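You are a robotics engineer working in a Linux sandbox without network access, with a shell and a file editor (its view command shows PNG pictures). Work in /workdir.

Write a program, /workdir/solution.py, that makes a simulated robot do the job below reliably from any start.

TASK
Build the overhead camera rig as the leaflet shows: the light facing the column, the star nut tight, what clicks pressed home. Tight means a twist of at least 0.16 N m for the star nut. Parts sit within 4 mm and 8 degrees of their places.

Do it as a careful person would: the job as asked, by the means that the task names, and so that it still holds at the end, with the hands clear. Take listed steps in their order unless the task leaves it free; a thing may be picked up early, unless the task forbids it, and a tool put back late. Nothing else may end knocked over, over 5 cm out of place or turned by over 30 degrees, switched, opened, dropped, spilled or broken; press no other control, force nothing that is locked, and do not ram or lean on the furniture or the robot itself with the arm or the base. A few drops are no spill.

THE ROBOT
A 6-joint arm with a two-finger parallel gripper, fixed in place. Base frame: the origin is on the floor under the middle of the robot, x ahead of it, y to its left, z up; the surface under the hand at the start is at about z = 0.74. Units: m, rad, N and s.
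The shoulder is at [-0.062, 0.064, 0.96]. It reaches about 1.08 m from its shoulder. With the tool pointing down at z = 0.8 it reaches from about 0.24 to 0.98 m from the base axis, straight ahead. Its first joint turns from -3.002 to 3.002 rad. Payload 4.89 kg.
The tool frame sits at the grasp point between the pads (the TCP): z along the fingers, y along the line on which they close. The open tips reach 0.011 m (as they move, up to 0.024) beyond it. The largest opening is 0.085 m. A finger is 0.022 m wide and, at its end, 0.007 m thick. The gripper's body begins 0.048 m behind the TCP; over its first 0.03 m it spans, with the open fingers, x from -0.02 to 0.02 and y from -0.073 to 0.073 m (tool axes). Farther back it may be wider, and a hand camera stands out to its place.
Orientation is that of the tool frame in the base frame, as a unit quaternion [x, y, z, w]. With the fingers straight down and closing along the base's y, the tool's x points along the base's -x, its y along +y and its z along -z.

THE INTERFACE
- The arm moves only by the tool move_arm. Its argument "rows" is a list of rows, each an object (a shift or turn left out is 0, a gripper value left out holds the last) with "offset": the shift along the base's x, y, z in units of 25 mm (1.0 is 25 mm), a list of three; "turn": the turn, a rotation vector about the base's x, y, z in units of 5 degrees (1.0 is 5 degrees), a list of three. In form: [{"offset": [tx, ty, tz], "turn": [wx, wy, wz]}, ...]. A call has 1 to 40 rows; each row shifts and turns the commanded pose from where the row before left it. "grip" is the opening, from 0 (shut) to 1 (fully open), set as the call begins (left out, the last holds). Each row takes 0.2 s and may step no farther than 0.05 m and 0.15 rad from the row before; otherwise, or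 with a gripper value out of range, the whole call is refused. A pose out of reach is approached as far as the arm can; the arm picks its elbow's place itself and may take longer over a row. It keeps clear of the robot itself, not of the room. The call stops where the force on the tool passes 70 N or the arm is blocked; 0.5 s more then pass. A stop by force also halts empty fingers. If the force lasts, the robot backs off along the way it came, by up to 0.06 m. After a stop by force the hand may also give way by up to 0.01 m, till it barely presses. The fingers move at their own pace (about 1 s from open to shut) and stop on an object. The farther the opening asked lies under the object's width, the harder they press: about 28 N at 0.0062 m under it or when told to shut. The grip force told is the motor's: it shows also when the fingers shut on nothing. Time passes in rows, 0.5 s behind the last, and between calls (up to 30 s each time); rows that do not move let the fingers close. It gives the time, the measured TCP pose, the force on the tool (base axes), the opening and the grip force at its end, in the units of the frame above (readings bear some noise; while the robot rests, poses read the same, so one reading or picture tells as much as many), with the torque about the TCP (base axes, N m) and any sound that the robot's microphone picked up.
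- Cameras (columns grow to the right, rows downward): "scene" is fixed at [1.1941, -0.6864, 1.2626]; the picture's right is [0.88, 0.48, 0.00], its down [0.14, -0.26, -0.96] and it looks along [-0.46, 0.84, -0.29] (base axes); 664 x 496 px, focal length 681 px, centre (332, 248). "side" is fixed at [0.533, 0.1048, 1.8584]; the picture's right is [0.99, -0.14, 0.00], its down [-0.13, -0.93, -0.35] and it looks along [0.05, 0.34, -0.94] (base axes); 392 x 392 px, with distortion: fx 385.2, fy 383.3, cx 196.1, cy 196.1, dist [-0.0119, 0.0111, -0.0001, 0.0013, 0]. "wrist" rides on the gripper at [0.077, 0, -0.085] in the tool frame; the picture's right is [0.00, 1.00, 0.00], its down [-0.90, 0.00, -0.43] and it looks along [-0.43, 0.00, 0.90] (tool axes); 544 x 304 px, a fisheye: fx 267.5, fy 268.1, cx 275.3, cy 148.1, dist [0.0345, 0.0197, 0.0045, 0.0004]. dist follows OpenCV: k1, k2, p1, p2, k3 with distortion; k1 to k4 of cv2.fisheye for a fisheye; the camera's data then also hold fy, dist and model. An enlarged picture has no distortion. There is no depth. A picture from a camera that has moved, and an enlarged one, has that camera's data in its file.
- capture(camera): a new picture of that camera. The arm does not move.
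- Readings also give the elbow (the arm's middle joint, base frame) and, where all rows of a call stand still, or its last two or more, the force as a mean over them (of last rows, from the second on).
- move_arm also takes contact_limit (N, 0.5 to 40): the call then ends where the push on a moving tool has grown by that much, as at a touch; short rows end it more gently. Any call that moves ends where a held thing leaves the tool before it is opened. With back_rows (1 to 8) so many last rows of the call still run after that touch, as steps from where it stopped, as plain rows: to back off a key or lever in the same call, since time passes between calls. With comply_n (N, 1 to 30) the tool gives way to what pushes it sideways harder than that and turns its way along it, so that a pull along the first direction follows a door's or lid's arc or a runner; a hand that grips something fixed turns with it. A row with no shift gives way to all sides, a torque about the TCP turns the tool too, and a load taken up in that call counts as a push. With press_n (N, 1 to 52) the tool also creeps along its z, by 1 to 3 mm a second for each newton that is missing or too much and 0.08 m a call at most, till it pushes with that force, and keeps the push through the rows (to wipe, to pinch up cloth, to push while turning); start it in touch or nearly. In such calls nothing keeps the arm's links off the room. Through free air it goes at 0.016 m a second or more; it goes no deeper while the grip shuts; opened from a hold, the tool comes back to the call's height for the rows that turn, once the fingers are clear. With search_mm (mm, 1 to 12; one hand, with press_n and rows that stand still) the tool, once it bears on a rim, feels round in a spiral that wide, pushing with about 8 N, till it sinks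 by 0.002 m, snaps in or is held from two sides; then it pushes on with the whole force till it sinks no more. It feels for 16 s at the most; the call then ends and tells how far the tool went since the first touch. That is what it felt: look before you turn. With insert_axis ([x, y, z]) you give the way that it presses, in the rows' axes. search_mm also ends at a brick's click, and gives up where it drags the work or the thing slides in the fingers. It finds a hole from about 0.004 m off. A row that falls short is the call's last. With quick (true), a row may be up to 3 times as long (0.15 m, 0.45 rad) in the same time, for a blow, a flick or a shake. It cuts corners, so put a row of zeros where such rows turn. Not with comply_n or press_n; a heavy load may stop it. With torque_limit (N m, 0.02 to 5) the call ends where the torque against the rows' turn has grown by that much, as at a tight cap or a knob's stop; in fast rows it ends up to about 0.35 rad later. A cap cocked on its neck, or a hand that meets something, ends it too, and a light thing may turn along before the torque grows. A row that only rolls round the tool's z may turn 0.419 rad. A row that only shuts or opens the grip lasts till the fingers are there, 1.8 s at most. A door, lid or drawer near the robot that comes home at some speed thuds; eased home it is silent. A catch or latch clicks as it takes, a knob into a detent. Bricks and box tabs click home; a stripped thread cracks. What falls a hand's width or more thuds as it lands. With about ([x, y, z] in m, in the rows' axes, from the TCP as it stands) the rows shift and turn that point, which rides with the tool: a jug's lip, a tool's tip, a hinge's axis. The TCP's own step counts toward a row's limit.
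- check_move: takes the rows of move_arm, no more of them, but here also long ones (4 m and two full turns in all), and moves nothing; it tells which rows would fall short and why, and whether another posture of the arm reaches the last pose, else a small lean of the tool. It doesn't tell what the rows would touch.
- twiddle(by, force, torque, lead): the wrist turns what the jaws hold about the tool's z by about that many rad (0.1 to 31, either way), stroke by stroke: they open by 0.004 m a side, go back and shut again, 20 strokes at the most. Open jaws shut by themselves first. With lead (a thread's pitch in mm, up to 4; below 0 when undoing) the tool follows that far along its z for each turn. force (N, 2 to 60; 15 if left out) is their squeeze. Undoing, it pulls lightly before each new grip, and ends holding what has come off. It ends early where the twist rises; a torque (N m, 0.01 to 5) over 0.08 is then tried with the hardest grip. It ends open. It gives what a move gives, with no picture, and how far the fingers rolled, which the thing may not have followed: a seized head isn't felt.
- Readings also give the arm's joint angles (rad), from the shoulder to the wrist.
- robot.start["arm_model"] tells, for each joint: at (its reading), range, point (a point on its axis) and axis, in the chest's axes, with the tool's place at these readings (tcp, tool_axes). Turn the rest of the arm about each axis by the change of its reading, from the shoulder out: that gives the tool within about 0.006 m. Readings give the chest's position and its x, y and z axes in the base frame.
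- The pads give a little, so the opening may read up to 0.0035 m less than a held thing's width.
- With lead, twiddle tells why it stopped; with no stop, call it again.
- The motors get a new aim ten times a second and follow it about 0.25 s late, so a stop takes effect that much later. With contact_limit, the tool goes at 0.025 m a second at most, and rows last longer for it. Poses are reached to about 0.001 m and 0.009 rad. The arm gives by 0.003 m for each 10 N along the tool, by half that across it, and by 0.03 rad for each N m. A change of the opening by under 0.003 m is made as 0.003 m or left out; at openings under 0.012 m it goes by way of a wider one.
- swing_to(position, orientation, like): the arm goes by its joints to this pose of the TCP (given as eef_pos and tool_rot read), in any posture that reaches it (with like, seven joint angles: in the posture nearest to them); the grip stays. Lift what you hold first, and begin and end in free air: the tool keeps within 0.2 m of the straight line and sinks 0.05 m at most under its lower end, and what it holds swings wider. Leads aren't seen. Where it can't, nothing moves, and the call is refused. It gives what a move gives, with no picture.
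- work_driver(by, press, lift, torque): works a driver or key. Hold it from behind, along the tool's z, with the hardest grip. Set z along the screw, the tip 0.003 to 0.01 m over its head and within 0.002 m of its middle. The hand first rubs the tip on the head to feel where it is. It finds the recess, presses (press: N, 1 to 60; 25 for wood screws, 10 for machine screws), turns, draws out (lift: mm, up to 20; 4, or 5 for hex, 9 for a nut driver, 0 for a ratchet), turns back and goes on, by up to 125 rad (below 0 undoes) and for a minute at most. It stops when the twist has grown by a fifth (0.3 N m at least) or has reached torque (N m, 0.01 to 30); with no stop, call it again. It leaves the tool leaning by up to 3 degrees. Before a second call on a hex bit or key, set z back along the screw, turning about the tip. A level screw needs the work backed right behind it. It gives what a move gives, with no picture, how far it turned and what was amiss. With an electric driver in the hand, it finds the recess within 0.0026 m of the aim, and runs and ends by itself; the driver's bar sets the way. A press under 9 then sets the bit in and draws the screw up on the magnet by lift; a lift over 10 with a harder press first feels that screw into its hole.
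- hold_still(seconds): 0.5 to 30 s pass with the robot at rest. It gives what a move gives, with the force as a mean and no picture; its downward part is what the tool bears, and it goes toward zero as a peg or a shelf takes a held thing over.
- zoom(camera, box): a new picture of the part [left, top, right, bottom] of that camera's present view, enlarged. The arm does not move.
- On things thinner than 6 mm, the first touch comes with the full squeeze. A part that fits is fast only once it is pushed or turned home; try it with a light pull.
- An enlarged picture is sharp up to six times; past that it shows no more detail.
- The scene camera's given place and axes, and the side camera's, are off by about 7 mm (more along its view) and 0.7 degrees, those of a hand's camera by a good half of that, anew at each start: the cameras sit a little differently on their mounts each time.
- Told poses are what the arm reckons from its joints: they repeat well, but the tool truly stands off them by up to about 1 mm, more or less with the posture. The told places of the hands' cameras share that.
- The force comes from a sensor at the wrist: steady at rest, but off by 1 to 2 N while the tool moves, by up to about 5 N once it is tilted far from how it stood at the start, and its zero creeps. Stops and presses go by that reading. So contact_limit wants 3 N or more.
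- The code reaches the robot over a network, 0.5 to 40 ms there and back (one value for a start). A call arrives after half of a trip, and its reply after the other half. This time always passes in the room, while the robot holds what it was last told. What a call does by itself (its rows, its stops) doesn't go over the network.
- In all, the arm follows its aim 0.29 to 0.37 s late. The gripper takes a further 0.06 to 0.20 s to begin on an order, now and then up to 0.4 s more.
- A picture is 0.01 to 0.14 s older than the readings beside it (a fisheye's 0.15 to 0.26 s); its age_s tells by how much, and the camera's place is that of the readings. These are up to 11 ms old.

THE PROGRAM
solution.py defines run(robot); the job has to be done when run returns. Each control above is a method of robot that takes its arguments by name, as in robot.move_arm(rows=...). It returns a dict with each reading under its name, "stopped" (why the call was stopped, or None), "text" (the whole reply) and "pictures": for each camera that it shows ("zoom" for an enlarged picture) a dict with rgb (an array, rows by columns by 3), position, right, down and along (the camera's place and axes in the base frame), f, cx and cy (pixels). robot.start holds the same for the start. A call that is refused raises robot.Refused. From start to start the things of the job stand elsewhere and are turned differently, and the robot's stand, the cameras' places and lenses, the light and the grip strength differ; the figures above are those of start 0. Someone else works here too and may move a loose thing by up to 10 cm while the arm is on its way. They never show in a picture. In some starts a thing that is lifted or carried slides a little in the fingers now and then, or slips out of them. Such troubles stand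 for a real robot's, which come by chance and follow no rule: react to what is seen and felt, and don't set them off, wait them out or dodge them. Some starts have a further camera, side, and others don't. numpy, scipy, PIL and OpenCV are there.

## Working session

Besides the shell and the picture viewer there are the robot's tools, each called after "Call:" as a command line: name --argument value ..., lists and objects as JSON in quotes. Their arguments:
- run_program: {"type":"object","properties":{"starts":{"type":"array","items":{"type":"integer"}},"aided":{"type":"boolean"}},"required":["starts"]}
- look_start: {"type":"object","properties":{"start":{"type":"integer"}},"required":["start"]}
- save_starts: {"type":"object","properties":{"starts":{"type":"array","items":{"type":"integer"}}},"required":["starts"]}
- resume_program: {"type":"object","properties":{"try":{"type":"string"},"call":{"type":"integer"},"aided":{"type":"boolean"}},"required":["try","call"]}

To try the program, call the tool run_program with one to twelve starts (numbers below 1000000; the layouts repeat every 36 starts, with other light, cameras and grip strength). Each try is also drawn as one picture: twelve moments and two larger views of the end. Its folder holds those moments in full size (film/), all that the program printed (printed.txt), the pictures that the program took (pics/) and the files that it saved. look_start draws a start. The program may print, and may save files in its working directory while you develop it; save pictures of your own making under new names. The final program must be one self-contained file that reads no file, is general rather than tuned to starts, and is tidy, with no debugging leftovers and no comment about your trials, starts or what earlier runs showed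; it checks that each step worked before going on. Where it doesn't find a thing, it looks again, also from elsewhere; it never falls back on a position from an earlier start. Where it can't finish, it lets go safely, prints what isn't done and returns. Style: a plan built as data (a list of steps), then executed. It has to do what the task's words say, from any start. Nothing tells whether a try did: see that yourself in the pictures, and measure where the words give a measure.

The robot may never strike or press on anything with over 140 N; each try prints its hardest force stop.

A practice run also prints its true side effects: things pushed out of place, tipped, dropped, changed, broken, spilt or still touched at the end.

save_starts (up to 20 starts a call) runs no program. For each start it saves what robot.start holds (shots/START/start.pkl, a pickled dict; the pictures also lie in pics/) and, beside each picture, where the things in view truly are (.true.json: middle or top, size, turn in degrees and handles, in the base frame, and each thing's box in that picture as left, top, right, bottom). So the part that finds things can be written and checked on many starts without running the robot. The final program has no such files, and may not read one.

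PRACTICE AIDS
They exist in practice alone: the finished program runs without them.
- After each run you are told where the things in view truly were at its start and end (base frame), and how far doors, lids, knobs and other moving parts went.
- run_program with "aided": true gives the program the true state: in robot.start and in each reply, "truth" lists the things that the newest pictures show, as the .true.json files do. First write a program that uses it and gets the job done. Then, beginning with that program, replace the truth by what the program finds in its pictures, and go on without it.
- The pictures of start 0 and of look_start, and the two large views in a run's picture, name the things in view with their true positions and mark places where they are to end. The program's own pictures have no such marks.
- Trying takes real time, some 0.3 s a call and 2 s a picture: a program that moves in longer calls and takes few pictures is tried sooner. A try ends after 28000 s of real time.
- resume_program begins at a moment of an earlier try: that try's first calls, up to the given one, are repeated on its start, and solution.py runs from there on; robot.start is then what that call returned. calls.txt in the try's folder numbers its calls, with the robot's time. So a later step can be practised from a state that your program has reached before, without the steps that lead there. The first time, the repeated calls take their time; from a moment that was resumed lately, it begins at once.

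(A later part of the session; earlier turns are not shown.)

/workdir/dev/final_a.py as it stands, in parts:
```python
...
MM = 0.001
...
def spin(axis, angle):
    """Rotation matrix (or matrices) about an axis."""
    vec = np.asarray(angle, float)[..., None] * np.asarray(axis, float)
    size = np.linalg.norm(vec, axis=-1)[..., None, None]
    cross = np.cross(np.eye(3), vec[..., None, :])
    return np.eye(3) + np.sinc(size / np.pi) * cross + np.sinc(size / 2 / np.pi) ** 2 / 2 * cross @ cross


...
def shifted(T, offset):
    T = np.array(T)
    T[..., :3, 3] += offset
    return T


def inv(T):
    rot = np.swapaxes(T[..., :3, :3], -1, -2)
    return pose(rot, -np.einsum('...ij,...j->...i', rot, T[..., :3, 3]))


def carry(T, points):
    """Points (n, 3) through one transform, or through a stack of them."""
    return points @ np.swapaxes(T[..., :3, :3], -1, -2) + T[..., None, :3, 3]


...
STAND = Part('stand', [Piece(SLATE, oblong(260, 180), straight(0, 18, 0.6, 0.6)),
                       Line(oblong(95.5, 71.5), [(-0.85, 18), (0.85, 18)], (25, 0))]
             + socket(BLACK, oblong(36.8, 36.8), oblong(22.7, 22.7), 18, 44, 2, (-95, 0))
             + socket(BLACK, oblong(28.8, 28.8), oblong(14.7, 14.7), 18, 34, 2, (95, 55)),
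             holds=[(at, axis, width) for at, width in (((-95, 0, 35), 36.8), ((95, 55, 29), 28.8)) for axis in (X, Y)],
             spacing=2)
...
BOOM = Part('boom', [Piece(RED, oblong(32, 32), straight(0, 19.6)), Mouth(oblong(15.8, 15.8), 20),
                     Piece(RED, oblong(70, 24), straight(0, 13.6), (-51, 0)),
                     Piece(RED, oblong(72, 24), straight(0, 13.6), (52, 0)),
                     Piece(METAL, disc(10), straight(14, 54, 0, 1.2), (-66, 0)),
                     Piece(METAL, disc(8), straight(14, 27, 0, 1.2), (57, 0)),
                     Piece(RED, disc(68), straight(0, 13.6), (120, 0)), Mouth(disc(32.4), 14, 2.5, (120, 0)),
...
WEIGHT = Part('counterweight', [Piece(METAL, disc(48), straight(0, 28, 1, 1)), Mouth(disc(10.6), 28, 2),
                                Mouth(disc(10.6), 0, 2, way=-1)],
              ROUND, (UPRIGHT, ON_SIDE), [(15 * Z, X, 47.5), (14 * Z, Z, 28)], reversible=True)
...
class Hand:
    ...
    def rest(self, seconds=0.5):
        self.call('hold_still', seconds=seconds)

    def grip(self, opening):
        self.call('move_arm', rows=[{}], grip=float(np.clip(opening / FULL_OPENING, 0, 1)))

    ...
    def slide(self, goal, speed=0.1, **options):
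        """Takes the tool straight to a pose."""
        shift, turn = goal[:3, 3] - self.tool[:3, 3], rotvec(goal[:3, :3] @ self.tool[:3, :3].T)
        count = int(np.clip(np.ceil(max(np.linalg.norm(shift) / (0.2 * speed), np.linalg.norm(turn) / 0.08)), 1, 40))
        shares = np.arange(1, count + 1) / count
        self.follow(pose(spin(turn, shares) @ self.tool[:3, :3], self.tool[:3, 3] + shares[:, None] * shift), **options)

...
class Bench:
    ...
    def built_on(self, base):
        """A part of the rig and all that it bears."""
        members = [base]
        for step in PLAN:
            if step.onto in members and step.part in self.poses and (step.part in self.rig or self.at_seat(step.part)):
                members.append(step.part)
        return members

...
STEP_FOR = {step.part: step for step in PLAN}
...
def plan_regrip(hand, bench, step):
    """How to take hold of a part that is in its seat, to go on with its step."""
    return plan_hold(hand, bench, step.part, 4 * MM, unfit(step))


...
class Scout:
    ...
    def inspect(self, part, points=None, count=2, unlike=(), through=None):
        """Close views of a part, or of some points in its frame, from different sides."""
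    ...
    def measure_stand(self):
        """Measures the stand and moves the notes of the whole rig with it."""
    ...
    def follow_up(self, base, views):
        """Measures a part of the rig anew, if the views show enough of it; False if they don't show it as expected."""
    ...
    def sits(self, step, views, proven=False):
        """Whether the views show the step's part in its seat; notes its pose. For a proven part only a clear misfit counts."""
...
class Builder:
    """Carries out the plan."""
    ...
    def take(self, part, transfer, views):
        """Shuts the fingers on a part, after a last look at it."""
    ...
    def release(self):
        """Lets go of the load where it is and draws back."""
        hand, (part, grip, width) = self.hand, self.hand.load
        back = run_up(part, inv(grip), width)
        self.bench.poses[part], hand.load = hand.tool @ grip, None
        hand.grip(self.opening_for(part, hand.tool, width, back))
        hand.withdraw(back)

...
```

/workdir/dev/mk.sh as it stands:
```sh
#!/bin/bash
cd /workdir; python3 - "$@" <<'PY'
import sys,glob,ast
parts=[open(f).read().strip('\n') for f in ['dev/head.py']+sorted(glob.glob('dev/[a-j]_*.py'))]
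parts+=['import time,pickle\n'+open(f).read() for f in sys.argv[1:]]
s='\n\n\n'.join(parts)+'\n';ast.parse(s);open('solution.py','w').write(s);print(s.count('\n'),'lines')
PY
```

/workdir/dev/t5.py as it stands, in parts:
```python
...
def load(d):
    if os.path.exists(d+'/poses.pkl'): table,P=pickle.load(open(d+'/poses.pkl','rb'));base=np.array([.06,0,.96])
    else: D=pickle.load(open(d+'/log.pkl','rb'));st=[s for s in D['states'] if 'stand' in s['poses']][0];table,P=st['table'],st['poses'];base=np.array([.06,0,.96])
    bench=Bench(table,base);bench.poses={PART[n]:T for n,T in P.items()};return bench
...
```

```bash
cd /workdir; sed -n 140,302p dev/f_motion.py; sed -n 90,202p dev/g_bench.py | grep -n "def move" -A14; grep -n "^BOOM\|^SILVER\|^BLACK\|^NUT\|^STAND" -A9 dev/d_parts.py
```

```text
                self.slide(goal, 0.04)

    def gap(self, q, world):
        """The least free distance of arm, fingers and load in each posture."""
        tools = self.arm.tool(q)
        gap = np.minimum(self.arm.gap(q, world), finger_gap(tools, self.width, world))
        if self.load:
            hull = carry(tools @ self.load.grip, self.load.part.hull)
            gap = np.minimum(gap, np.minimum(world.distance(hull, 0.05), self.arm.forearm_gap(q, hull)).min(axis=-1))
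        return gap

    def roomy(self, q, world):
        """Which postures leave room to open and shut the fingers."""
        gaps = [finger_gap(self.arm.tool(q), opening, world) for opening in (0, FULL_OPENING / 2)]
        return np.min([self.gap(q, world) - 0.008, *gaps], axis=0) > 0.01

    def effort(self, q):
        return np.abs(q - self.q) @ (1, 1, 1, 0.6, 0.6, 0.35)

    def path_cost(self, path, world, table):
        """The cost of a way through these postures; infinite if it comes too near anything."""
        legs = [np.linspace(a, b, 3 + int(np.abs(b - a) @ (40, 40, 30, 20, 15, 8))) for a, b in zip(path, path[1:])]
        q = np.concatenate(legs)
        for barred in self.barred:
            off = np.abs(q - barred).max(axis=1)
            if off.min() < min(0.12, 0.9 * off[0]):
                return np.inf
        tools, gap = self.arm.tool(q), self.gap(q, world)
        travel = np.r_[0, np.cumsum(np.linalg.norm(np.diff(tools[:, :3, 3], axis=0), axis=1))]
        needed = np.minimum(gap[0] + 0.15 * travel, gap[-1] + 0.15 * (travel[-1] - travel)) - 3 * MM
        if (gap < np.minimum(needed, 0.02)).any():
            return np.inf
        cost = np.abs(np.diff(path, axis=0)).max(axis=1).sum() + 0.7 * len(legs) + 3 * travel[-1]
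        if self.load:  # it is carried low and over the table's middle
            _, across, height = carry(inv(table), self.load.part.middle(tools @ self.load.grip)).T
            cost += np.maximum(-0.21 - across, 0).sum() + 0.05 * height.sum()
        return cost

    def detour(self, goal, table, shares, wildness):
        """Random postures at these shares of the way to the goal, drawn up and away from the wall."""
        low, high = np.array([(0, -0.08, 0), (0, 0.05, 0.1)]) + wildness * np.array([(-0.2, -0.25, 0), (0.2, 0, 0.25)])
        aside = self.rng.uniform(low, high) + 0.3 * wildness * self.rng.uniform(low, high, (len(shares), 3))
        q = self.q + np.outer(shares, goal - self.q)
        q[:, 3:] += self.rng.normal(size=(len(q), 3)) * 0.6 * wildness * self.rng.random()
        line = self.tool[:3, 3] + np.outer(shares, self.arm.tool(goal)[:3, 3] - self.tool[:3, 3])
        return self.arm.joints(pose(self.arm.tool(q)[:, :3, :3], line + aside @ table[:3, :3].T))

    def route(self, goal, world, table):
        """Postures that lead to the goal through free air, or None."""
        best, found = (self.path_cost([self.q, goal], world, table), [goal]), 0
        if best[0] < np.inf and not self.load:
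            return best[1]
        for attempt in range(600):
            shares = [(0.5,), (0,), (1,), (0, 1), (0.15, 0.85), (0, 0.5, 1)][attempt % 6]
            vias = self.detour(goal, table, shares, min(attempt / 200, 1) * self.rng.random() ** 0.5)
            if (self.arm.slack(vias) < 0).any() or self.gap(vias, world).min() < 0.01:
                continue
            cost = self.path_cost([self.q, *vias, goal], world, table)
            best, found = min(best, (cost, [*vias, goal]), key=lambda option: option[0]), found + (cost < np.inf)
            if found and max(found / 6, attempt / 60) >= (2.5 if self.load else 1):
                break
        return best[1] if best[0] < np.inf else None

    def way_out(self, q, world):
        """A posture with more room, a short straight way from q; None if q has room or there is none."""
        T, gap = self.arm.tool(q), self.gap(q, world)
        if gap > 0.012:
            return None
        lengths, ways = np.linspace(0.005, 0.06, 12), np.r_[sphere_points(120)[:70], [Z, -T[:3, 2]]]
        options = self.arm.joints(pose(T[:3, :3], T[:3, 3] + ways[:, None] * lengths[:, None]))
        usable = (self.arm.slack(options) > 0) & (np.abs(options - q).max(axis=-1) < 0.6)
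        gaps = np.where(usable, self.gap(np.where(usable[..., None], options, q), world), -1)
        worth = np.where(np.minimum.accumulate(gaps, axis=1) > gap - 0.5 * MM, np.minimum(gaps, 0.02) - 0.08 * lengths, -1)
        return options.reshape(-1, 6)[worth.argmax()] if worth.max() > gap else None

    def travel(self, goal, world, table):
        """Goes to a posture through free air, feeling its way out of and into tight places; False if there is no way."""
        outlet, inlet = self.way_out(self.q, world), self.way_out(goal, world)
        if outlet is not None:
            self.feel_to(self.arm.tool(outlet))
        for _ in range(6):
            path = self.route(goal if inlet is None else inlet, world, table)
            if path is None:
                break
            if all(self.swing(q) for q in path):
                if inlet is not None:
                    self.feel_to(self.arm.tool(goal))
                return True
        return False

    def feel_to(self, goal, limit=8):
        """Slides to a pose; on meeting something, backs off a little."""
        start = self.tool
        self.slide(goal, 0.025, contact_limit=limit)
        if self.stopped:
            reason = self.stopped
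            self.slide(shifted(self.tool, 0.5 * (start - self.tool)[:3, 3]), 0.04)
            raise Setback(f'the hand was stopped: {reason}')

    def swing(self, q):
        """Goes to a posture with all joints moving evenly; False if the arm will not go that way."""
        way = self.arm.tool(np.linspace(self.q, q, 21))
        shifts, turns = steps_between(way)
        count = int(np.ceil(20 * max(np.linalg.norm(shifts, axis=1).max() / 0.04, np.linalg.norm(turns, axis=1).max() / 0.12)))
        for leg in np.array_split(np.linspace(self.q, q, count + 3)[1:], 1 + count // 36):
            paces = np.cumsum([0.3, 0.7] + [1] * (len(leg) - 2) + [0.7, 0.3])
            self.follow(self.arm.tool(self.q + np.outer(paces / paces[-1], leg[-1] - self.q)))
            if self.load:
                self.require_load()
            if self.stopped or np.abs(self.q - leg[-1]).max() > 0.1:
                self.barred.append(self.q + 0.12 * unit(q - self.q))
                if re.search('force|blocked', self.stopped or ''):
                    raise Setback(f'the arm was stopped on its way: {self.stopped}')
                return False
        return True

    def postures(self, tools):
        """The tool poses that can be used: their indices and their joint angles."""
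        q = self.arm.joints(tools)
        usable = np.flatnonzero(self.arm.slack(q) > 0)
        return usable, q[usable]

    def snap(self, points):
        """An enlarged picture of these points from where the hand is."""
        lens = self.eye.lens
        spots = pixels(lens, carry(inv(nudged(self.tool @ self.eye.mount, self.eye.error)), points))
        size = np.array(lens['rgb'].shape[1::-1])
        low, high = np.clip([spots.min(axis=0), spots.max(axis=0)], 0, size)
        half = np.clip((high - low).max() / 2 + 8, 55, size[1] / 2)
        middle = np.clip((low + high) / 2, half, size - half)
        reply = self.robot.zoom(camera='wrist', box=[int(v) for v in np.r_[middle - half, middle + half]])
        self.listen(reply)
        return View(reply['pictures']['zoom'], self.eye, self.width)

    def look(self, points, distance, world, table, hiders, elevations=(35, 50, 65, 80), unlike=()):
        """Goes where the camera sees these points, from a side unlike the given views', and takes a picture."""
        target = points.mean(axis=0)
        up, around = np.radians(np.meshgrid(elevations, np.arange(0, 360, 20))).reshape(2, -1)
        sides = np.c_[np.cos(up) * np.cos(around), np.cos(up) * np.sin(around), np.sin(up)]
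        eyes = np.concatenate([target + sides * distance * far for far in (1, 1.35, 1.9)])
        hiders = hiders.between(target, 0.1 + np.ptp(points, axis=0).max(), eyes)
        cost = np.array([8 * hiders.hide(points, eye).mean() for eye in eyes])
        cost += np.add.outer([0, 1, 3], 1.5 * (up > max(1.3, up.min() + 0.6))).ravel()
        for view in unlike:
            cost += 6 * ramp(angle_between(eyes - target, view.camera[:3, 3] - target), 0.3 + 0.09 / distance, 0.2)
        aims = (spin(Z, np.radians(np.arange(0, 360, 20)))[:, None] @ spin(X, np.array([-0.15, 0.1]))).reshape(-1, 3, 3)
        cameras = pose(frame(target - eyes, X + 0.01 * Y)[:, None] @ aims, eyes[:, None]).reshape(-1, 4, 4)
        which, q = self.postures(cameras @ inv(self.eye.mount))
        seen = carry(inv(cameras[which]), points)
        right, down = np.abs(seen[..., 0]) / seen[..., 2], seen[..., 1] / seen[..., 2]
        lost = (np.abs(down) > 0.55) | (right > 0.6) | ((down > 0.14) & (right > self.width * 3.5 - 0.03))
        cost = cost[which // len(aims)] + 8 * lost.mean(axis=1) + self.effort(q) + 2 * ramp(self.arm.slack(q), 0.15, 0)
        order, tries = np.argsort(cost), 0
        for chunk in np.array_split(order, 1 + len(order) // 150):
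            for k in chunk[self.roomy(q[chunk], world)][:3] if len(chunk) else ():
                if self.travel(q[k], world, table):
                    self.rest()
                    return self.snap(points)
                tries += 1
            if tries > 5:
                break
        return None

36:    def move(self, base, T):
37-        """Notes a new pose of a part of the rig; what is built on it goes with it."""
38-        change = T @ np.linalg.inv(self.poses[base])
39-        self.poses.update({member: change @ self.poses[member] for member in self.built_on(base)})
40-
41-
42-# ---------------------------------------------------------------- grasps
43-
44-SIDE_GAP, LIFT = 3 * MM, 0.025
45-Holds = namedtuple('Holds', 'poses widths backs costs firm')  # poses: of the tool in the part's frame; backs: lengths of approach
46-Reach = namedtuple('Reach', 'costs poses')  # for each hold: its cost at some place, and the best of its equals
47-
48-
49-def run_up(part, holds, widths):
50-    """How far the tool has to draw back from each hold for its fingers to be clear of the part."""
145:STAND = Part('stand', [Piece(SLATE, oblong(260, 180), straight(0, 18, 0.6, 0.6)),
146-                       Line(oblong(95.5, 71.5), [(-0.85, 18), (0.85, 18)], (25, 0))]
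147-             + socket(BLACK, oblong(36.8, 36.8), oblong(22.7, 22.7), 18, 44, 2, (-95, 0))
148-             + socket(BLACK, oblong(28.8, 28.8), oblong(14.7, 14.7), 18, 34, 2, (95, 55)),
149-             holds=[(at, axis, width) for at, width in (((-95, 0, 35), 36.8), ((95, 55, 29), 28.8)) for axis in (X, Y)],
150-             spacing=2)
151:BLACK_COLUMN = Part('black column', [Piece(BLACK, oblong(22, 22), straight(0, 95)),
152-                                     Piece(METAL, oblong(15, 15), straight(95, 116, 0, 2))],
153-                    4, (UPRIGHT, ON_SIDE), [(76 * Z, X, 22), (58 * Z, X, 22)])
154:SILVER_COLUMN = Part('silver column', [Piece(METAL, oblong(22, 22), straight(0, 65)), Mouth(oblong(15.7, 15.7), 0, 2, way=-1),
155-                                       Piece(METAL, oblong(15, 15), straight(65, 85, 0, 2)),
156-                                       Piece(METAL, disc(5.7), straight(85, 100, 0, 1))],
157-                     4, (UPRIGHT, ON_SIDE), [(48 * Z, X, 22), (34 * Z, X, 22)])
158:BOOM = Part('boom', [Piece(RED, oblong(32, 32), straight(0, 19.6)), Mouth(oblong(15.8, 15.8), 20),
159-                     Piece(RED, oblong(70, 24), straight(0, 13.6), (-51, 0)),
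160-                     Piece(RED, oblong(72, 24), straight(0, 13.6), (52, 0)),
161-                     Piece(METAL, disc(10), straight(14, 54, 0, 1.2), (-66, 0)),
162-                     Piece(METAL, disc(8), straight(14, 27, 0, 1.2), (57, 0)),
163-                     Piece(RED, disc(68), straight(0, 13.6), (120, 0)), Mouth(disc(32.4), 14, 2.5, (120, 0)),
164-                     Piece(RED, oblong(24, 4), straight(14, 22), (120, 25)),
165-                     Piece(RED, oblong(24, 4), straight(14, 22), (120, -25))],
166-            1, (UPRIGHT, ON_SIDE, ON_SIDE.T, INVERTED), [(10 * Z, Y, 32), ((33, 0, 7), Y, 24)],
167-            [((-66, 0, 40), X, 10)] + [((57, 0, 22), axis, 8) for axis in (X, unit(X + Y), unit(X - Y), Y)], spacing=2)
168:NUT = Part('star nut', [Piece(BLACK, disc(34, lobe=1.15), straight(7.4, 20, 0, 1.5)), Piece(BLACK, disc(18), straight(0, 7.4)),
169-                        Mouth(disc(6.3), 20), Mouth(disc(6), 0, 1, way=-1)],
170-           6, (UPRIGHT, INVERTED, spin(X, 0.8)), [(14 * Z, Y, 33), (10 * Z, Z, 20)], [(14 * Z, X, 34), (9 * Z, Y, 33)],
171-           spacing=1)
172-WEIGHT = Part('counterweight', [Piece(METAL, disc(48), straight(0, 28, 1, 1)), Mouth(disc(10.6), 28, 2),
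173-                                Mouth(disc(10.6), 0, 2, way=-1)],
174-              ROUND, (UPRIGHT, ON_SIDE), [(15 * Z, X, 47.5), (14 * Z, Z, 28)], reversible=True)
175-CAMERA = Part('camera', [Piece(BLACK, oblong(53.7, 43.7, 2.7), rounded(24.5, 58.5, 2.7)),
176-                         Piece(BLACK, disc(31.7), straight(0, 24.5, 1.5))]
177-              + [Piece(BLACK, rail(44, 15.4, 20, degrees), straight(58.5, 63.5, 0, 2)) for degrees in (0, 180)]
```

```bash
cd /workdir; cat > dev/yaw.py <<'E'
import sys,pickle,re,numpy as np
for d in sys.argv[1:]:
    try: D=pickle.load(open(d+'/log.pkl','rb'))
    except: continue
    out={}
    def rel(P):
        r=np.linalg.inv(P['stand'])@P['boom'];return np.degrees(np.arctan2(r[1,0],r[0,0])),(r@[.12,0,0,1])[1]*1e3
    for s in D['states']:
        if 'boom' in s['rig']: out[len(s['rig'])]=rel(s['poses'])
    L=open(d+'/log.txt').read();i=L.find('> screw');j=L.find('> advance counter',i)
    h=''.join(w[0] for x in re.findall(r'heard: (.*)',L[i:j]) for w in re.findall('snap|pop|click',x))
    print(d[5:],h.ljust(6),' '.join('%5.1f'%v[0] for v in out.values()),' | end %5.1f mm'%rel(D['poses'])[1])
E
python3 dev/yaw.py runs/048_* runs/049_* runs/050_*
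```

```text
048_start74 pspspsps   0.2  -0.1  -0.3  -0.3  -0.2  -0.2   1.2   1.1  | end   2.9 mm
048_start75 psps    -1.2  -1.2  -1.9  -1.8  -1.7  -3.4  -2.2  -2.0  | end  -3.5 mm
048_start76 psps     0.2   0.0  -0.2  -0.4   0.5   0.5   0.4   0.7  | end   1.8 mm
048_start77 psps     0.4   0.3   0.7   0.4   0.2   1.0   0.6   0.5  | end   1.7 mm
048_start78 psps    -0.2  -0.2  -0.8  -0.4  -0.5  -0.7  -0.3  -0.3  | end   0.2 mm
048_start79 psps    -0.2   0.1   0.9   0.6   0.1  -0.6  -0.6  -0.7  | end  -1.5 mm
048_start80 pspsps   0.3   4.9   0.8   0.6   0.7   1.4   0.6   0.7  | end   2.5 mm
048_start81 psps     0.2   0.2   1.6   1.2   1.3   0.4   1.0   1.1  | end   1.7 mm
049_start20 psps     0.1   0.1  -0.4   0.2  -0.0  -0.1   0.2   0.1  | end   1.5 mm
049_start21 pspsps   1.8   1.6   2.9   2.8   2.2   1.3   1.2   1.4  | end   3.3 mm
049_start22 pspspspsps   0.8   0.8   1.2   0.8   1.4   1.0   0.8  | end   0.6 mm
049_start23 pspsps   0.3   0.3   0.2   0.6  -0.2  -0.1   0.4   0.2  | end   0.5 mm
049_start24 psps     0.3   0.4   0.7   0.6   0.6   0.7   0.5   0.7  | end   1.5 mm
049_start25 psps     0.5   0.4   0.5   0.9   0.9   0.2   0.5   0.5  | end   0.4 mm
050_start22 psps    -0.1  -0.1  -1.0  -1.1  -1.2  -0.9  -1.0  -0.7  | end  -1.3 mm
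050_start57 psps     0.9   0.9   2.1   1.8   1.4   1.1   0.2   0.3  | end   1.7 mm
050_start58 psps     0.3   0.3   2.5   1.7   1.9   0.9   1.0   0.9  | end   2.9 mm
050_start82 pspspspsps   0.0   0.1  -0.9  -0.9   0.0  -0.2  -0.0  -0.2  | end   0.2 mm
050_start83 pspsps  -0.3  -0.3  -1.8  -1.6  -1.8  -2.1  -1.1  -1.0  | end  -2.1 mm
050_start85 psps    -0.2  -0.1  -0.0   0.0   0.1   0.7  -0.0   0.5  | end   1.6 mm
050_start86 ps       0.2  -0.2   0.3   0.6   0.0  -0.3  -0.2   0.1  | end  -0.2 mm
050_start87          0.2  -0.1  -0.6  -0.6  -0.7  -0.6  -0.2  -0.1  | end   0.6 mm
```

```bash
cd /workdir; for r in 050_start58 048_start75; do awk '/> screw/{f=1} /> advance counter/{if(f)exit} f' runs/$r/log.txt | grep -v "  fit" | tail -48 | sed -e "s/move_arm//" -e "s/'rows': //" | cut -c1-190; echo; done
```

```text
 629.9    #291  {1, 'grip': 0.0} [655.7 480.6 970.3] F [ 0.5 -1.2  0.2] M [0.1, 0.08, 0.0] w 0.0332 35.1  
 641.4    #292  {40, 'torque_limit': 0.07} [655.9 479.8 969.4] F [ 1.  -4.   0.6] M [0.13, 0.07, 0.06] w 0.0328 34.6  
 642.4    #293  {1, 'grip': 0.492} [655.6 480.9 969.2] F [ 1.  -0.6  0.4] M [0.1, 0.15, 0.0] w 0.042 0.0  
 646.0    #294  {14} [656.1 480.6 971.2] F [ 1.  -0.5  0. ] M [0.07, 0.15, 0.02] w 0.042 0.1  
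 647.2    #295  {1, 'grip': 0.0} [656.  480.4 971.2] F [ 0.6 -1.3  0. ] M [0.03, 0.14, 0.01] w 0.0328 34.0  
 655.1    #296  {40, 'torque_limit': 0.07} [657.4 480.2 970.8] F [ 0.9 -0.9  0.8] M [0.08, 0.04, -0.08] w 0.0328 35.0 stopped in row 21: the torque grew by the amount asked 
 655.9    #297  {1} [657.5 480.2 970.8] F [ 1.2 -1.2  0.3] M [0.14, 0.12, 0.1] w 0.0328 34.9  
 656.7    #298  {1} [657.5 480.1 970.8] F [ 1.  -1.   0.3] M [0.13, 0.12, 0.15] w 0.0328 34.6  
 657.5    #299  {1} [657.5 480.  970.8] F [ 0.7 -0.6  0.1] M [0.07, 0.09, 0.16] w 0.0328 34.4  
 658.4    #300  {1} [657.5 480.  970.8] F [ 0.8 -1.5  0.2] M [0.18, 0.12, 0.18] w 0.0328 34.9  
 659.2    #301  {1} [657.5 479.9 970.8] F [ 1.  -1.3  0.3] M [0.14, 0.16, 0.2] w 0.0328 34.8  
 660.0    #302  {1} [657.5 480.1 970.8] F [ 1.  -1.3  0.3] M [0.25, 0.14, 0.22] w 0.0328 34.5  
 660.8    #303  {1} [657.3 480.5 970.6] F [ 0.2 -0.5  0. ] M [0.31, 0.12, 0.03] w 0.0328 35.3  heard: pop
 661.6    #304  {1} [657.5 480.  970.5] F [ 0.8 -0.7  0.6] M [0.04, 0.11, 0.24] w 0.0328 34.8  
 662.5    #305  {1} [657.7 480.  970.5] F [ 0.7 -1.2  0.6] M [0.11, -0.04, 0.25] w 0.0328 34.9  heard: snap
 663.3    #306  {1} [657.5 480.1 970.5] F [ 0.2 -0.8  1.1] M [0.3, 0.01, 0.25] w 0.0328 34.8  
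 664.1    #307  {1} [657.5 479.9 970.5] F [ 0.8 -1.5  0.6] M [0.17, 0.09, 0.29] w 0.0328 34.8  
 665.0    #308  {1} [657.4 480.3 970.5] F [ 0.7 -0.4  0.8] M [0.32, 0.14, 0.01] w 0.0328 34.9  heard: pop
 666.6    #309  {5} [657.2 480.3 970.5] F [ 1.1 -0.3  1. ] M [0.1, 0.14, -0.04] w 0.0328 35.2  
 666.6 > secure  #309
 668.8    #310  {4} [657.  480.4 971.7] F [ 0.1 -1.1  0.7] M [0.13, 0.06, 0.02] w 0.0328 35.0  
 670.3    #311  {4} [657.3 480.4 972.6] F [-0.1 -1.1 -0.8] M [0.15, 0.01, 0.0] w 0.0328 34.8  
 671.7    #312  {4} [657.2 480.2 973.2] F [ 0.2 -0.7 -3.4] M [0.1, 0.07, -0.01] w 0.0328 34.3  
 673.1    #313  {4} [657.2 480.5 974.1] F [ 0.5 -1.  -3.5] M [0.13, 0.11, -0.01] w 0.0328 35.2  
 673.9    #314  {1} [656.6 479.7 975.2] F [ 0.4  0.7 -3.5] M [0.4, 0.05, -0.02] w 0.0328 34.7  
 674.9    #315  {1} [656.1 480.  974.3] F [ 0.3  1.6 -1.8] M [0.53, 0.05, -0.03] w 0.0328 35.3  
 674.9 > press star nut #315
 676.3    #316  {4, 'press_n': 6.0} [656.1 480.  971.7] F [0.7 0.8 6.6] M [0.43, 0.17, -0.02] w 0.0328 34.9  
 677.7    #317  {4, 'press_n': 10.0} [656.2 480.  971.6] F [ 0.2  0.2 10.7] M [0.45, 0.15, -0.01] w 0.0328 35.1  
 679.1    #318  {4, 'press_n': 14.0} [656.5 479.9 971.2] F [-0.1 -0.1 13.8] M [0.43, 0.12, 0.0] w 0.0328 34.5  
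 680.6    #319  {4, 'press_n': 18.0} [656.9 480.1 970.9] F [ 0.8  0.9 18.9] M [0.22, 0.13, 0.02] w 0.0328 34.7  heard: snap
 682.8    #320  {8, 'press_n': 1.0} [656.9 479.9 971. ] F [3.4 3.3 0.3] M [0.35, -0.02, 0.03] w 0.0328 35.0  
 682.8    height 1.8 0 2
 684.2    #321  {4} [656.9 480.1 971. ] F [3.2 1.7 0.9] M [0.3, 0.0, -0.01] w 0.0328 35.1  
 685.6    #322  {4} [657.1 480.7 970.7] F [ 1.6 -2.6  1.5] M [0.23, 0.0, -0.05] w 0.0328 34.6  
 687.0    #323  {4} [657.  480.6 970.7] F [ 3.5 -3.3 -0.7] M [0.25, -0.05, -0.04] w 0.0328 34.8  
 688.5    #324  {4} [657.2 480.7 970.7] F [ 1.9 -3.8 -2.7] M [0.25, -0.03, -0.05] w 0.0328 34.6  
 689.9    #325  {4} [656.9 480.5 970.7] F [ 4.2 -1.3 -4.4] M [0.3, 0.01, -0.06] w 0.0328 35.3  
 691.3    #326  {4} [657.1 480.7 970.7] F [ 2.5 -3.4 -6.3] M [0.3, -0.04, -0.07] w 0.0328 35.0  
 692.7    #327  {4} [656.9 480.4 970.7] F [ 4.1 -0.7 -7.9] M [0.28, -0.1, -0.09] w 0.0328 34.6  
 695.0    #328  {8, 'press_n': 1.0} [657.1 480.7 970.7] F [ 1.7 -3.4  0.8] M [0.15, 0.04, -0.03] w 0.0328 35.0  
 697.0    #329  {1, 'grip': 0.551} [656.1 480.5 969.6] F [ 1.1 -0.4  1. ] M [0.08, 0.16, 0.01] w 0.0473 0.1  
 698.3    #330  {3} [ 656.8  481.7 1004.8] F [-0.1 -0.5  0. ] M [0.08, 0.0, 0.0] w 0.0473 0.0  
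 699.7    #331  {1, 'grip': 1.0} [ 656.8  481.7 1004.8] F [ 0.3 -0.5  0.1] M [0.07, 0.05, -0.01] w 0.0853 0.1  
 709.8 > sits star nut #337
 709.8    follow silver column False [0. 0. 0.]
 709.8    sits True [1.19 0.37 0.44 0.  ]
 709.8 = state 6 call 337

 646.5    #323  {4} [484.8 547.4 970.9] F [-0.4  0.1 -2.9] M [-0.08, -0.05, 0.03] w 0.0328 30.3  
 647.9    #324  {4} [484.8 547.4 972.4] F [-0.2  0.3 -2. ] M [-0.08, -0.02, 0.02] w 0.0328 29.5  
 649.3    #325  {4} [484.9 547.3 973.2] F [-0.6 -0.2 -3.7] M [-0.01, -0.07, 0.02] w 0.0328 29.4  
 650.7    #326  {4} [485.  547.5 974.1] F [-0.1  0.5 -3.7] M [-0.1, 0.02, 0.01] w 0.0328 30.2  
 651.5    #327  {1} [486.4 547.8 973.9] F [-2.  -0.4 -3.3] M [-0.09, 0.15, -0.06] w 0.0328 29.7  
 652.3    #328  {1} [486.9 547.4 973.9] F [-2.4 -0.7 -2. ] M [0.05, 0.16, -0.1] w 0.0328 29.3  
 652.3 > press star nut #328
 653.7    #329  {4, 'press_n': 6.0} [487.2 547.4 972. ] F [-1.5 -0.4  5.5] M [0.03, 0.06, -0.14] w 0.0328 29.7  
 655.1    #330  {4, 'press_n': 10.0} [487.8 547.9 971.9] F [-2.4 -0.8 11.2] M [-0.02, 0.03, -0.18] w 0.0328 29.6  
 656.5    #331  {4, 'press_n': 14.0} [487.7 547.8 971.9] F [-1.2 -0.7 12.6] M [-0.03, 0.01, -0.17] w 0.0328 30.0  
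 657.9    #332  {4, 'press_n': 18.0} [487.9 548.2 971.7] F [-1.1 -0.7 16.5] M [-0.09, 0.02, -0.2] w 0.0328 29.2  
 659.3    #333  {4, 'press_n': 21.975} [488.5 548.4 971.7] F [-1.  -1.  21.7] M [0.0, -0.04, -0.22] w 0.0328 29.9  
 661.5    #334  {8, 'press_n': 1.0} [486.8 547.8 971.9] F [0.3 0.1 0.3] M [0.1, -0.22, 0.0] w 0.0328 29.9  
 661.5    height 3.0 -1 2
 662.8    #335  {1, 'grip': 0.551} [486.8 547.8 971.8] F [-0.7  0.3 -0.1] M [-0.05, -0.08, 0.03] w 0.0473 0.0  
 664.0    #336  {3} [ 486.6  548.  1007. ] F [-0.6  0.4 -0.2] M [-0.04, -0.07, 0.02] w 0.0473 0.0  
 664.0 > tamp star nut #336
 665.6    #337  {1, 'grip': 0.0} [ 486.6  547.9 1006.9] F [-0.5  0.3 -0.1] M [-0.04, -0.05, 0.03] w 0.0 24.6  
 671.3    #339  {15, 'contact_limit': 4} [487.  547.5 984.3] F [-0.6  0.4  0.5] M [-0.04, -0.08, 0.03] w 0.0 24.2 stopped in row 15: the force on the tool changed by as much as was asked 
 672.7    #340  {4, 'press_n': 6.0} [487.  547.6 984.1] F [-1.5  0.4  5.9] M [-0.08, -0.11, 0.03] w 0.0 24.1  
 674.1    #341  {4, 'press_n': 10.0} [487.2 547.9 984. ] F [-1.1  0.4  9.8] M [-0.07, 0.01, 0.03] w 0.0 24.5  
 675.5    #342  {4, 'press_n': 14.0} [486.9 548.  983.6] F [-1.   0.1 14.1] M [-0.08, 0.04, 0.03] w 0.0 24.1  
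 676.9    #343  {4, 'press_n': 18.0} [486.4 548.2 982.8] F [-2.5  1.5 17.8] M [-0.1, 0.05, 0.04] w 0.0 20.0  heard: snap
 679.1    #344  {8, 'press_n': 1.0} [486.7 547.5 982.8] F [-0.5  0.3  2.8] M [-0.05, -0.07, 0.05] w 0.0 24.4  
 680.3    #345  {3} [ 486.6  547.6 1007. ] F [-0.4  0.2 -0.1] M [-0.02, -0.03, 0.01] w 0.0 24.3  
 682.3    #346  {1, 'grip': 1.0} [ 486.6  547.6 1006.9] F [-0.4  0.1 -0.2] M [-0.01, -0.04, 0.03] w 0.0853 0.2  
 691.0 > sits star nut #352
 691.0    follow silver column False [0. 0. 0.]
 691.0    sits True [0.98 1.53 0.09 0.  ]
 691.0 > take star nut #352
 693.4    #353  {1, 'grip': 0.553} [ 502.5  536.  1001.7] F [-0.6  0.3 -0.5] M [-0.04, -0.06, 0.04] w 0.0473 0.1  
 697.2    #357  {1} [486.3 547.5 993.9] F [-0.5  0.4 -0.1] M [-0.05, -0.03, 0.03] w 0.0473 0.0  
 699.2    #358  {7, 'contact_limit': 6} [486.4 547.5 966.3] F [-0.5  0.   0.3] M [-0.01, -0.04, 0.02] w 0.0473 0.1  
 700.4    #359  {1, 'grip': 0.0} [486.  547.1 966.5] F [-1.6 -2.3  1.1] M [0.03, 0.1, 0.03] w 0.0328 29.3  
 701.8    #360  {4} [486.  547.1 966.5] F [-2.1 -1.9  1. ] M [-0.02, 0.03, 0.03] w 0.0328 29.9  
 703.2    #361  {4} [485.9 546.9 966.5] F [-0.9 -1.1  3.3] M [0.03, 0.04, 0.04] w 0.0328 29.6  
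 704.6    #362  {4} [485.9 546.9 966.6] F [-0.7 -0.7  0.6] M [0.05, 0.01, 0.03] w 0.0328 29.4  
 706.1    #363  {4} [485.9 546.8 966.6] F [-0.4 -0.4 -2.3] M [0.03, 0.02, 0.03] w 0.0328 30.1  
 707.5    #364  {4} [485.9 546.9 966.6] F [-0.6 -0.3 -5.2] M [0.0, 0.01, 0.03] w 0.0328 30.0  
 708.9    #365  {4} [485.9 546.9 966.6] F [-0.4 -0.8 -8.6] M [0.05, 0.04, 0.03] w 0.0328 30.2  
 711.1    #366  {8, 'press_n': 1.0} [485.9 546.9 966.6] F [-0.7 -0.2  0.4] M [-0.01, -0.01, 0.05] w 0.0328 29.7  
 712.3    #367  {1, 'grip': 0.551} [485.9 546.9 966.6] F [-0.2  0.3  0.4] M [-0.04, 0.02, 0.03] w 0.0467 0.0  
 713.5    #368  {3} [ 485.7  546.7 1001.8] F [-0.5  0.3 -0.3] M [-0.07, -0.05, 0.02] w 0.0467 0.0  
 715.3    #369  {1, 'grip': 1.0} [ 485.7  546.6 1001.9] F [-0.6  0.2 -0.4] M [-0.04, -0.06, 0.02] w 0.0848 0.0  
 724.1 > sits star nut #375
 724.1    follow silver column False [0. 0. 0.]
 724.1    sits True [0.37 1.47 0.13 0.  ]
 724.1 = state 6 call 375
```

```bash
cd /workdir; cat dev/rs.py; for r in 048_start75 049_start21 050_start58; do grep -A1 "= state" runs/$r/log.txt | grep -v "^--" | paste - - | tail -7| cut -c1-120; echo; done; mkdir -p dev/bak_final_a; cp dev/[a-j]_*.py dev/bak_final_a/
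```

```text
import sys,pickle,subprocess
d=pickle.load(open(sys.argv[1]+'/log.pkl','rb'))['states'][int(sys.argv[2])]
subprocess.run(['dev/mk.sh','dev/log.py']+sys.argv[3:])
open('solution.py','a').write(f"\n_STATE=pickle.loads({pickle.dumps(d)!r})\n")
print('call',d['call'],d['rig'])
 855.8 = state 8 call 453	 855.8 > advance camera #453
 932.0 = state 9 call 497	 932.0 > advance battery #497
1005.7 = state 10 call 544	1005.7 > advance microphone #544
1099.1 = state 11 call 595	1099.1 > advance windscreen #595
1209.1 = state 12 call 671	1209.1 > advance light #671
1294.6 = state 13 call 721	1294.6 > review  #721
1310.3 = state 14 call 730	1310.3 > leave  #730

1331.9 = state 13 call 754	1332.9 > set_down  #755
1444.4 = state 14 call 831	1445.4 > set_down  #832
1498.7 = state 15 call 865	1498.7 > advance windscreen #865
1594.2 = state 16 call 923	1594.2 > advance light #923
1673.1 = state 17 call 958	1673.1 > advance light #958
1790.8 = state 18 call 1019	1790.8 > review  #1019
1814.8 = state 19 call 1030	1814.8 > leave  #1030

 850.8 = state 8 call 424	 850.8 > advance battery #424
 937.4 = state 9 call 477	 937.4 > advance microphone #477
1014.3 = state 10 call 526	1014.3 > advance windscreen #526
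1100.3 = state 11 call 585	1100.3 > advance light #585
1175.9 = state 12 call 623	1175.9 > advance light #623
1259.0 = state 13 call 676	1259.0 > review  #676
1275.9 = state 14 call 685	1275.9 > leave  #685
```

```bash
cd /workdir; cat > dev/x_sq.py <<'E'
def _truth(tag):
    r=_R[0].capture(camera='scene')
    t=_TRUTH;s=t['slate stand'];k=[x for x in s if 'turn' in x][0];m=[x for x in s if x in('middle','top')][0]
    a=np.radians(s[k]);R=spin(Z,-a)
    print(tag,'TRUE',{n[:3]+n[-2:]:(np.round((R@(np.array(t[n][m])-s[m]))[1]*1e3,1).item(),round((t[n][k]-s[k]+45)%90-45,1)) for n in('black column','silver column','red boom','small camera','star nut') if n in t},s[k],_B[0].hand.clicks,_B[0].hand.pops)
def _est(b):
    bench=b.bench;b.scout.measure_stand();pts=np.concatenate([carry(bench.poses[part], part.hull[::4]) for part in bench.built_on(BOOM)])
    v=b.scout.inspect(BOOM, carry(inv(bench.poses[BOOM]), pts), 3);ok=b.scout.follow_up(BOOM,v)
    r=inv(bench.poses[STAND])@bench.poses[BOOM];print('est',ok,np.degrees(np.arctan2(r[1,0],r[0,0])).round(1),((r@[.12,0,0,1])[1]*1e3).round(1));return v
def _review(b):
    h,bench=b.hand,b.bench
    v=_est(b);_truth('start')
    b.scout.sits(STEP_FOR[WEIGHT],v,True)
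    b.take(WEIGHT,plan_regrip(h,bench,STEP_FOR[WEIGHT]),v);_truth('gripped')
    y=bench.poses[STAND][:3,1];t0=h.tool
    for d in (-1,-2,-3,-4,-5,-3,-2):
        h.slide(shifted(t0,d*MM*y),0.002);h.rest();print(d,((h.tool-t0)[:3,3]@y*1e3).round(1),'F',((h.wrench-h.idle)[0]@y).round(1));_truth('')
    b.release();_truth('released');_est(b)
    raise SystemExit
Builder.review=_review
E
python3 dev/rs.py runs/048_start75 13 dev/x_sq.py
```

```text
2570 lines
call 721 ['stand', 'black column', 'silver column', 'boom', 'star nut', 'counterweight', 'camera', 'battery', 'microphone', 'windscreen', 'light']
```

Call:
resume_program --try "048_start75" --call 721 --aided true

```text
start 75: the program ran to its end; ended at 1740 s after 279 calls; force stops 0; side effects: none; picture: runs/053_start75/film.png
truly, at the start (base frame, m): slate stand middle [0.57, 0.489, 0.762], turned -41.0 degrees; red boom middle [0.231, 0.67, 0.775], turned -39.0 degrees; counterweight middle [0.394, 0.634, 0.762], turned -26.0 degrees; small camera middle [0.97, 0.172, 0.762], turned -135.0 degrees; black column middle [0.372, 0.769, 0.806], turned -47.0 degrees; silver column middle [0.44, 0.696, 0.798], turned -47.0 degrees; star nut middle [0.327, 0.792, 0.758], turned 71.0 degrees; battery pack middle [0.516, 0.334, 0.751], turned 129.0 degrees; microphone middle [0.735, 0.173, 0.759], turned 76.0 degrees; foam windscreen middle [0.85, 0.384, 0.76], turned 111.0 degrees; video light middle [0.651, 0.287, 0.758], turned 57.0 degrees; leaflet middle [0.664, 0.574, 1.05], turned -45.0 degrees
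truly, at the end (base frame, m): slate stand middle [0.546, 0.475, 0.762], turned -50.0 degrees; red boom middle [0.505, 0.52, 0.945], turned -52.0 degrees; counterweight middle [0.444, 0.598, 0.948], turned -39.0 degrees; small camera middle [0.558, 0.453, 0.937], turned -51.0 degrees; black column middle [0.485, 0.548, 0.816], turned -51.0 degrees; silver column middle [0.485, 0.547, 0.904], turned -51.0 degrees; star nut middle [0.485, 0.547, 0.949], turned 77.0 degrees; battery pack middle [0.559, 0.452, 0.974], turned 128.0 degrees; microphone middle [0.52, 0.502, 0.961], turned -152.0 degrees; foam windscreen middle [0.521, 0.501, 0.992], turned 122.0 degrees; video light middle [0.649, 0.439, 0.801], turned -50.0 degrees; camera board middle [0.761, 0.246, 0.748], turned -45.0 degrees; lemon oil bottle middle [0.909, -0.128, 0.806], turned -45.0 degrees; chilli oil bottle middle [0.969, -0.068, 0.806], turned -45.0 degrees; dome nut middle [0.849, -0.188, 0.758], turned -45.0 degrees
out of range
est True -2.2 -4.4
Traceback (most recent call last):
  File "solution.py", line 2529, in _proceed
    try: return _pr(b)
                ~~~^^^
  File "solution.py", line 2388, in proceed
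    self.review()
    ~~~~~~~~~~~^^
  File "solution.py", line 2561, in _review
    v=_est(b);_truth('start')
              ~~~~~~^^^^^^^^^
  File "solution.py", line 2552, in _truth
    t=_TRUTH;s=t['slate stand'];k=[x for x in s if 'turn' in x][0];m=[x for x in s if x in('middle','top')][0]
                                  ~~~~~~~~~~~~~~~~~~~~~~~~~~~~~^^^
IndexError: list index out of range

setback: list index out of range
est True -2.2 -4.2
Traceback (most recent call last):
  File "solution.py", line 2529, in _proceed
    try: return _pr(b)
                ~~~^^^
  File "solution.py", line 2388, in proceed
    self.review()
    ~~~~~~~~~~~^^
  File "solution.py", line 2561, in _review
    v=_est(b);_truth('start')
              ~~~~~~^^^^^^^^^
  File "solution.py", line 2552, in _truth
    t=_TRUTH;s=t['slate stand'];k=[x for x in s if 'turn' in x][0];m=[x for x in s if x in('middle','top')][0]
                                  ~~~~~~~~~~~~~~~~~~~~~~~~~~~~~^^^
IndexError: list index out of range

setback: list index out of range
est True -2.1 -4.3
Traceback (most recent call last):
  File "solution.py", line 2529, in _proceed
    try: return _pr(b)
                ~~~^^^
  File "solution.py", line 2388, in proceed
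    self.review()
    ~~~~~~~~~~~^^
  File "solution.py", line 2561, in _review
    v=_est(b);_truth('start')
              ~~~~~~^^^^^^^^^
  File "solution.py", line 2552, in _truth
    t=_TRUTH;s=t['slate stand'];k=[x for x in s if 'turn' in x][0];m=[x for x in s if x in('middle','top')][0]
                                  ~~~~~~~~~~~~~~~~~~~~~~~~~~~~~^^^
IndexError: list index out of range

setback: list index out of range
est True -2.1 -3.6
Traceback (most recent call last):
  File "solution.py", line 2529, in _proceed
    try: return _pr(b)
                ~~~^^^
  File "solution.py", line 2388, in proceed
    self.review()
    ~~~~~~~~~~~^^
  File "solution.py", line 2561, in _review
    v=_est(b);_truth('start')
              ~~~~~~^^^^^^^^^
  File "solution.py", line 2552, in _truth
    t=_TRUTH;s=t['slate stand'];k=[x for x in s if 'turn' in x][0];m=[x for x in s if x in('middle','top')][0]
                                  ~~~~~~~~~~~~~~~~~~~~~~~~~~~~~^^^
IndexError: list index out of range

setback: list index out of range
cpu 38
```

```bash
cd /workdir; f=$(ls shots/*/pics/*scene*.true.json | head -1); head -c 500 $f; sed -i "s/if 'turn' in x\]/if 'turn' in x or 'yaw' in x or 'deg' in x]/" dev/x_sq.py; python3 -c "
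import pickle;D=pickle.load(open('runs/053_start75/log.pkl','rb'));print(D['pics'][-1]['truth']['slate stand'])"
```

```text
{"time_s": 0.0, "things": [{"name": "slate stand", "centre": [0.654, 0.507, 0.762], "size": [0.26, 0.18, 0.044], "yaw": -53.0, "tilt": 0, "foot_top_z": [0.74, 0.784], "box": [321, 261, 433, 324]}, {"name": "red boom", "centre": [0.347, 0.618, 0.775], "size": [0.239, 0.066, 0.054], "yaw": -45.0, "tilt": 0, "foot_top_z": [0.748, 0.802], "box": [261, 224, 299, 273]}, {"name": "counterweight", "centre": [0.413, 0.858, 0.759], "size": [0.046, 0.046, 0.028], "yaw": -167.0, "tilt": 13, "foot_top_z": [0{'name': 'slate stand', 'centre': [0.546, 0.475, 0.762], 'size': [0.26, 0.18, 0.044], 'yaw': -50.0, 'tilt': 0, 'foot_top_z': [0.74, 0.784]}
```

```bash
cd /workdir; sed -i "s/in('middle','top')/in('centre',)/" dev/x_sq.py; python3 dev/rs.py runs/048_start75 13 dev/x_sq.py
```

```text
2570 lines
call 721 ['stand', 'black column', 'silver column', 'boom', 'star nut', 'counterweight', 'camera', 'battery', 'microphone', 'windscreen', 'light']
```

Call:
resume_program --try "048_start75" --call 721 --aided true

```text
start 75: the program ran to its end; ended at 1385 s after 71 calls; force stops 0; side effects: none; picture: runs/054_start75/film.png
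truly, at the start (base frame, m): slate stand middle [0.57, 0.489, 0.762], turned -41.0 degrees; red boom middle [0.231, 0.67, 0.775], turned -39.0 degrees; counterweight middle [0.394, 0.634, 0.762], turned -26.0 degrees; small camera middle [0.97, 0.172, 0.762], turned -135.0 degrees; black column middle [0.372, 0.769, 0.806], turned -47.0 degrees; silver column middle [0.44, 0.696, 0.798], turned -47.0 degrees; star nut middle [0.327, 0.792, 0.758], turned 71.0 degrees; battery pack middle [0.516, 0.334, 0.751], turned 129.0 degrees; microphone middle [0.735, 0.173, 0.759], turned 76.0 degrees; foam windscreen middle [0.85, 0.384, 0.76], turned 111.0 degrees; video light middle [0.651, 0.287, 0.758], turned 57.0 degrees; leaflet middle [0.664, 0.574, 1.05], turned -45.0 degrees
truly, at the end (base frame, m): slate stand middle [0.546, 0.475, 0.762], turned -50.0 degrees; red boom middle [0.511, 0.517, 0.943], turned -50.0 degrees; counterweight middle [0.446, 0.592, 0.951], turned -39.0 degrees; small camera middle [0.566, 0.452, 0.932], turned -49.0 degrees; black column middle [0.486, 0.546, 0.816], turned -50.0 degrees; silver column middle [0.488, 0.544, 0.904], turned -51.0 degrees; star nut middle [0.489, 0.542, 0.949], turned 78.0 degrees; battery pack middle [0.567, 0.45, 0.97], turned 131.0 degrees; microphone middle [0.527, 0.498, 0.959], turned -150.0 degrees; foam windscreen middle [0.528, 0.496, 0.99], turned 124.0 degrees; video light middle [0.649, 0.438, 0.801], turned -50.0 degrees; leaflet middle [0.664, 0.574, 1.05], turned -45.0 degrees; column board middle [0.347, 0.678, 0.748], turned -47.0 degrees
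est True -2.0 -4.7
start TRUE {'blamn': (0.2, -1.0), 'silmn': (-0.4, -1.0), 'redom': (-2.5, -2.0), 'smara': (-4.9, -1.0), 'staut': (-0.4, 37.0)} -50.0 0 0
gripped TRUE {'blamn': (0.2, -1.0), 'silmn': (-0.4, -1.0), 'redom': (-1.8, -2.0), 'smara': (-4.9, -1.0), 'staut': (-0.4, 37.0)} -50.0 0 0
-1 -0.9 F 0.0
 TRUE {'blamn': (0.2, -1.0), 'silmn': (0.2, -1.0), 'redom': (-1.8, -2.0), 'smara': (-4.3, -1.0), 'staut': (-0.4, 37.0)} -50.0 0 0
-2 -1.7 F 0.1
 TRUE {'blamn': (0.2, -1.0), 'silmn': (0.2, -1.0), 'redom': (-1.8, -1.0), 'smara': (-3.5, 0.0), 'staut': (-0.4, 37.0)} -50.0 0 0
-3 -2.8 F 1.3
 TRUE {'blamn': (-0.4, -1.0), 'silmn': (-0.4, -1.0), 'redom': (-1.1, 0.0), 'smara': (-1.4, 0.0), 'staut': (-0.4, 37.0)} -50.0 0 0
-4 -5.2 F 0.3
 TRUE {'blamn': (-1.2, 1.0), 'silmn': (-1.2, 0.0), 'redom': (-0.3, 2.0), 'smara': (2.1, 2.0), 'staut': (-0.4, 39.0)} -50.0 -1 1
-5 -5.2 F -0.2
 TRUE {'blamn': (-1.2, 1.0), 'silmn': (-0.4, 0.0), 'redom': (0.3, 2.0), 'smara': (2.9, 2.0), 'staut': (-0.4, 39.0)} -50.0 -1 1
-3 -3.2 F -0.5
 TRUE {'blamn': (-0.6, 0.0), 'silmn': (-0.4, -1.0), 'redom': (-0.3, 1.0), 'smara': (0.7, 1.0), 'staut': (-0.4, 38.0)} -50.0 -1 1
-2 -1.8 F -0.1
 TRUE {'blamn': (-0.4, 0.0), 'silmn': (-0.4, -1.0), 'redom': (-0.3, 0.0), 'smara': (0.0, 1.0), 'staut': (0.3, 38.0)} -50.0 -1 1
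released TRUE {'blamn': (-0.3, 0.0), 'silmn': (-0.1, -1.0), 'redom': (0.2, 0.0), 'smara': (0.5, 1.0), 'staut': (-0.6, 38.0)} -50.0 -1 1
est True -0.3 0.5
cpu 8
```

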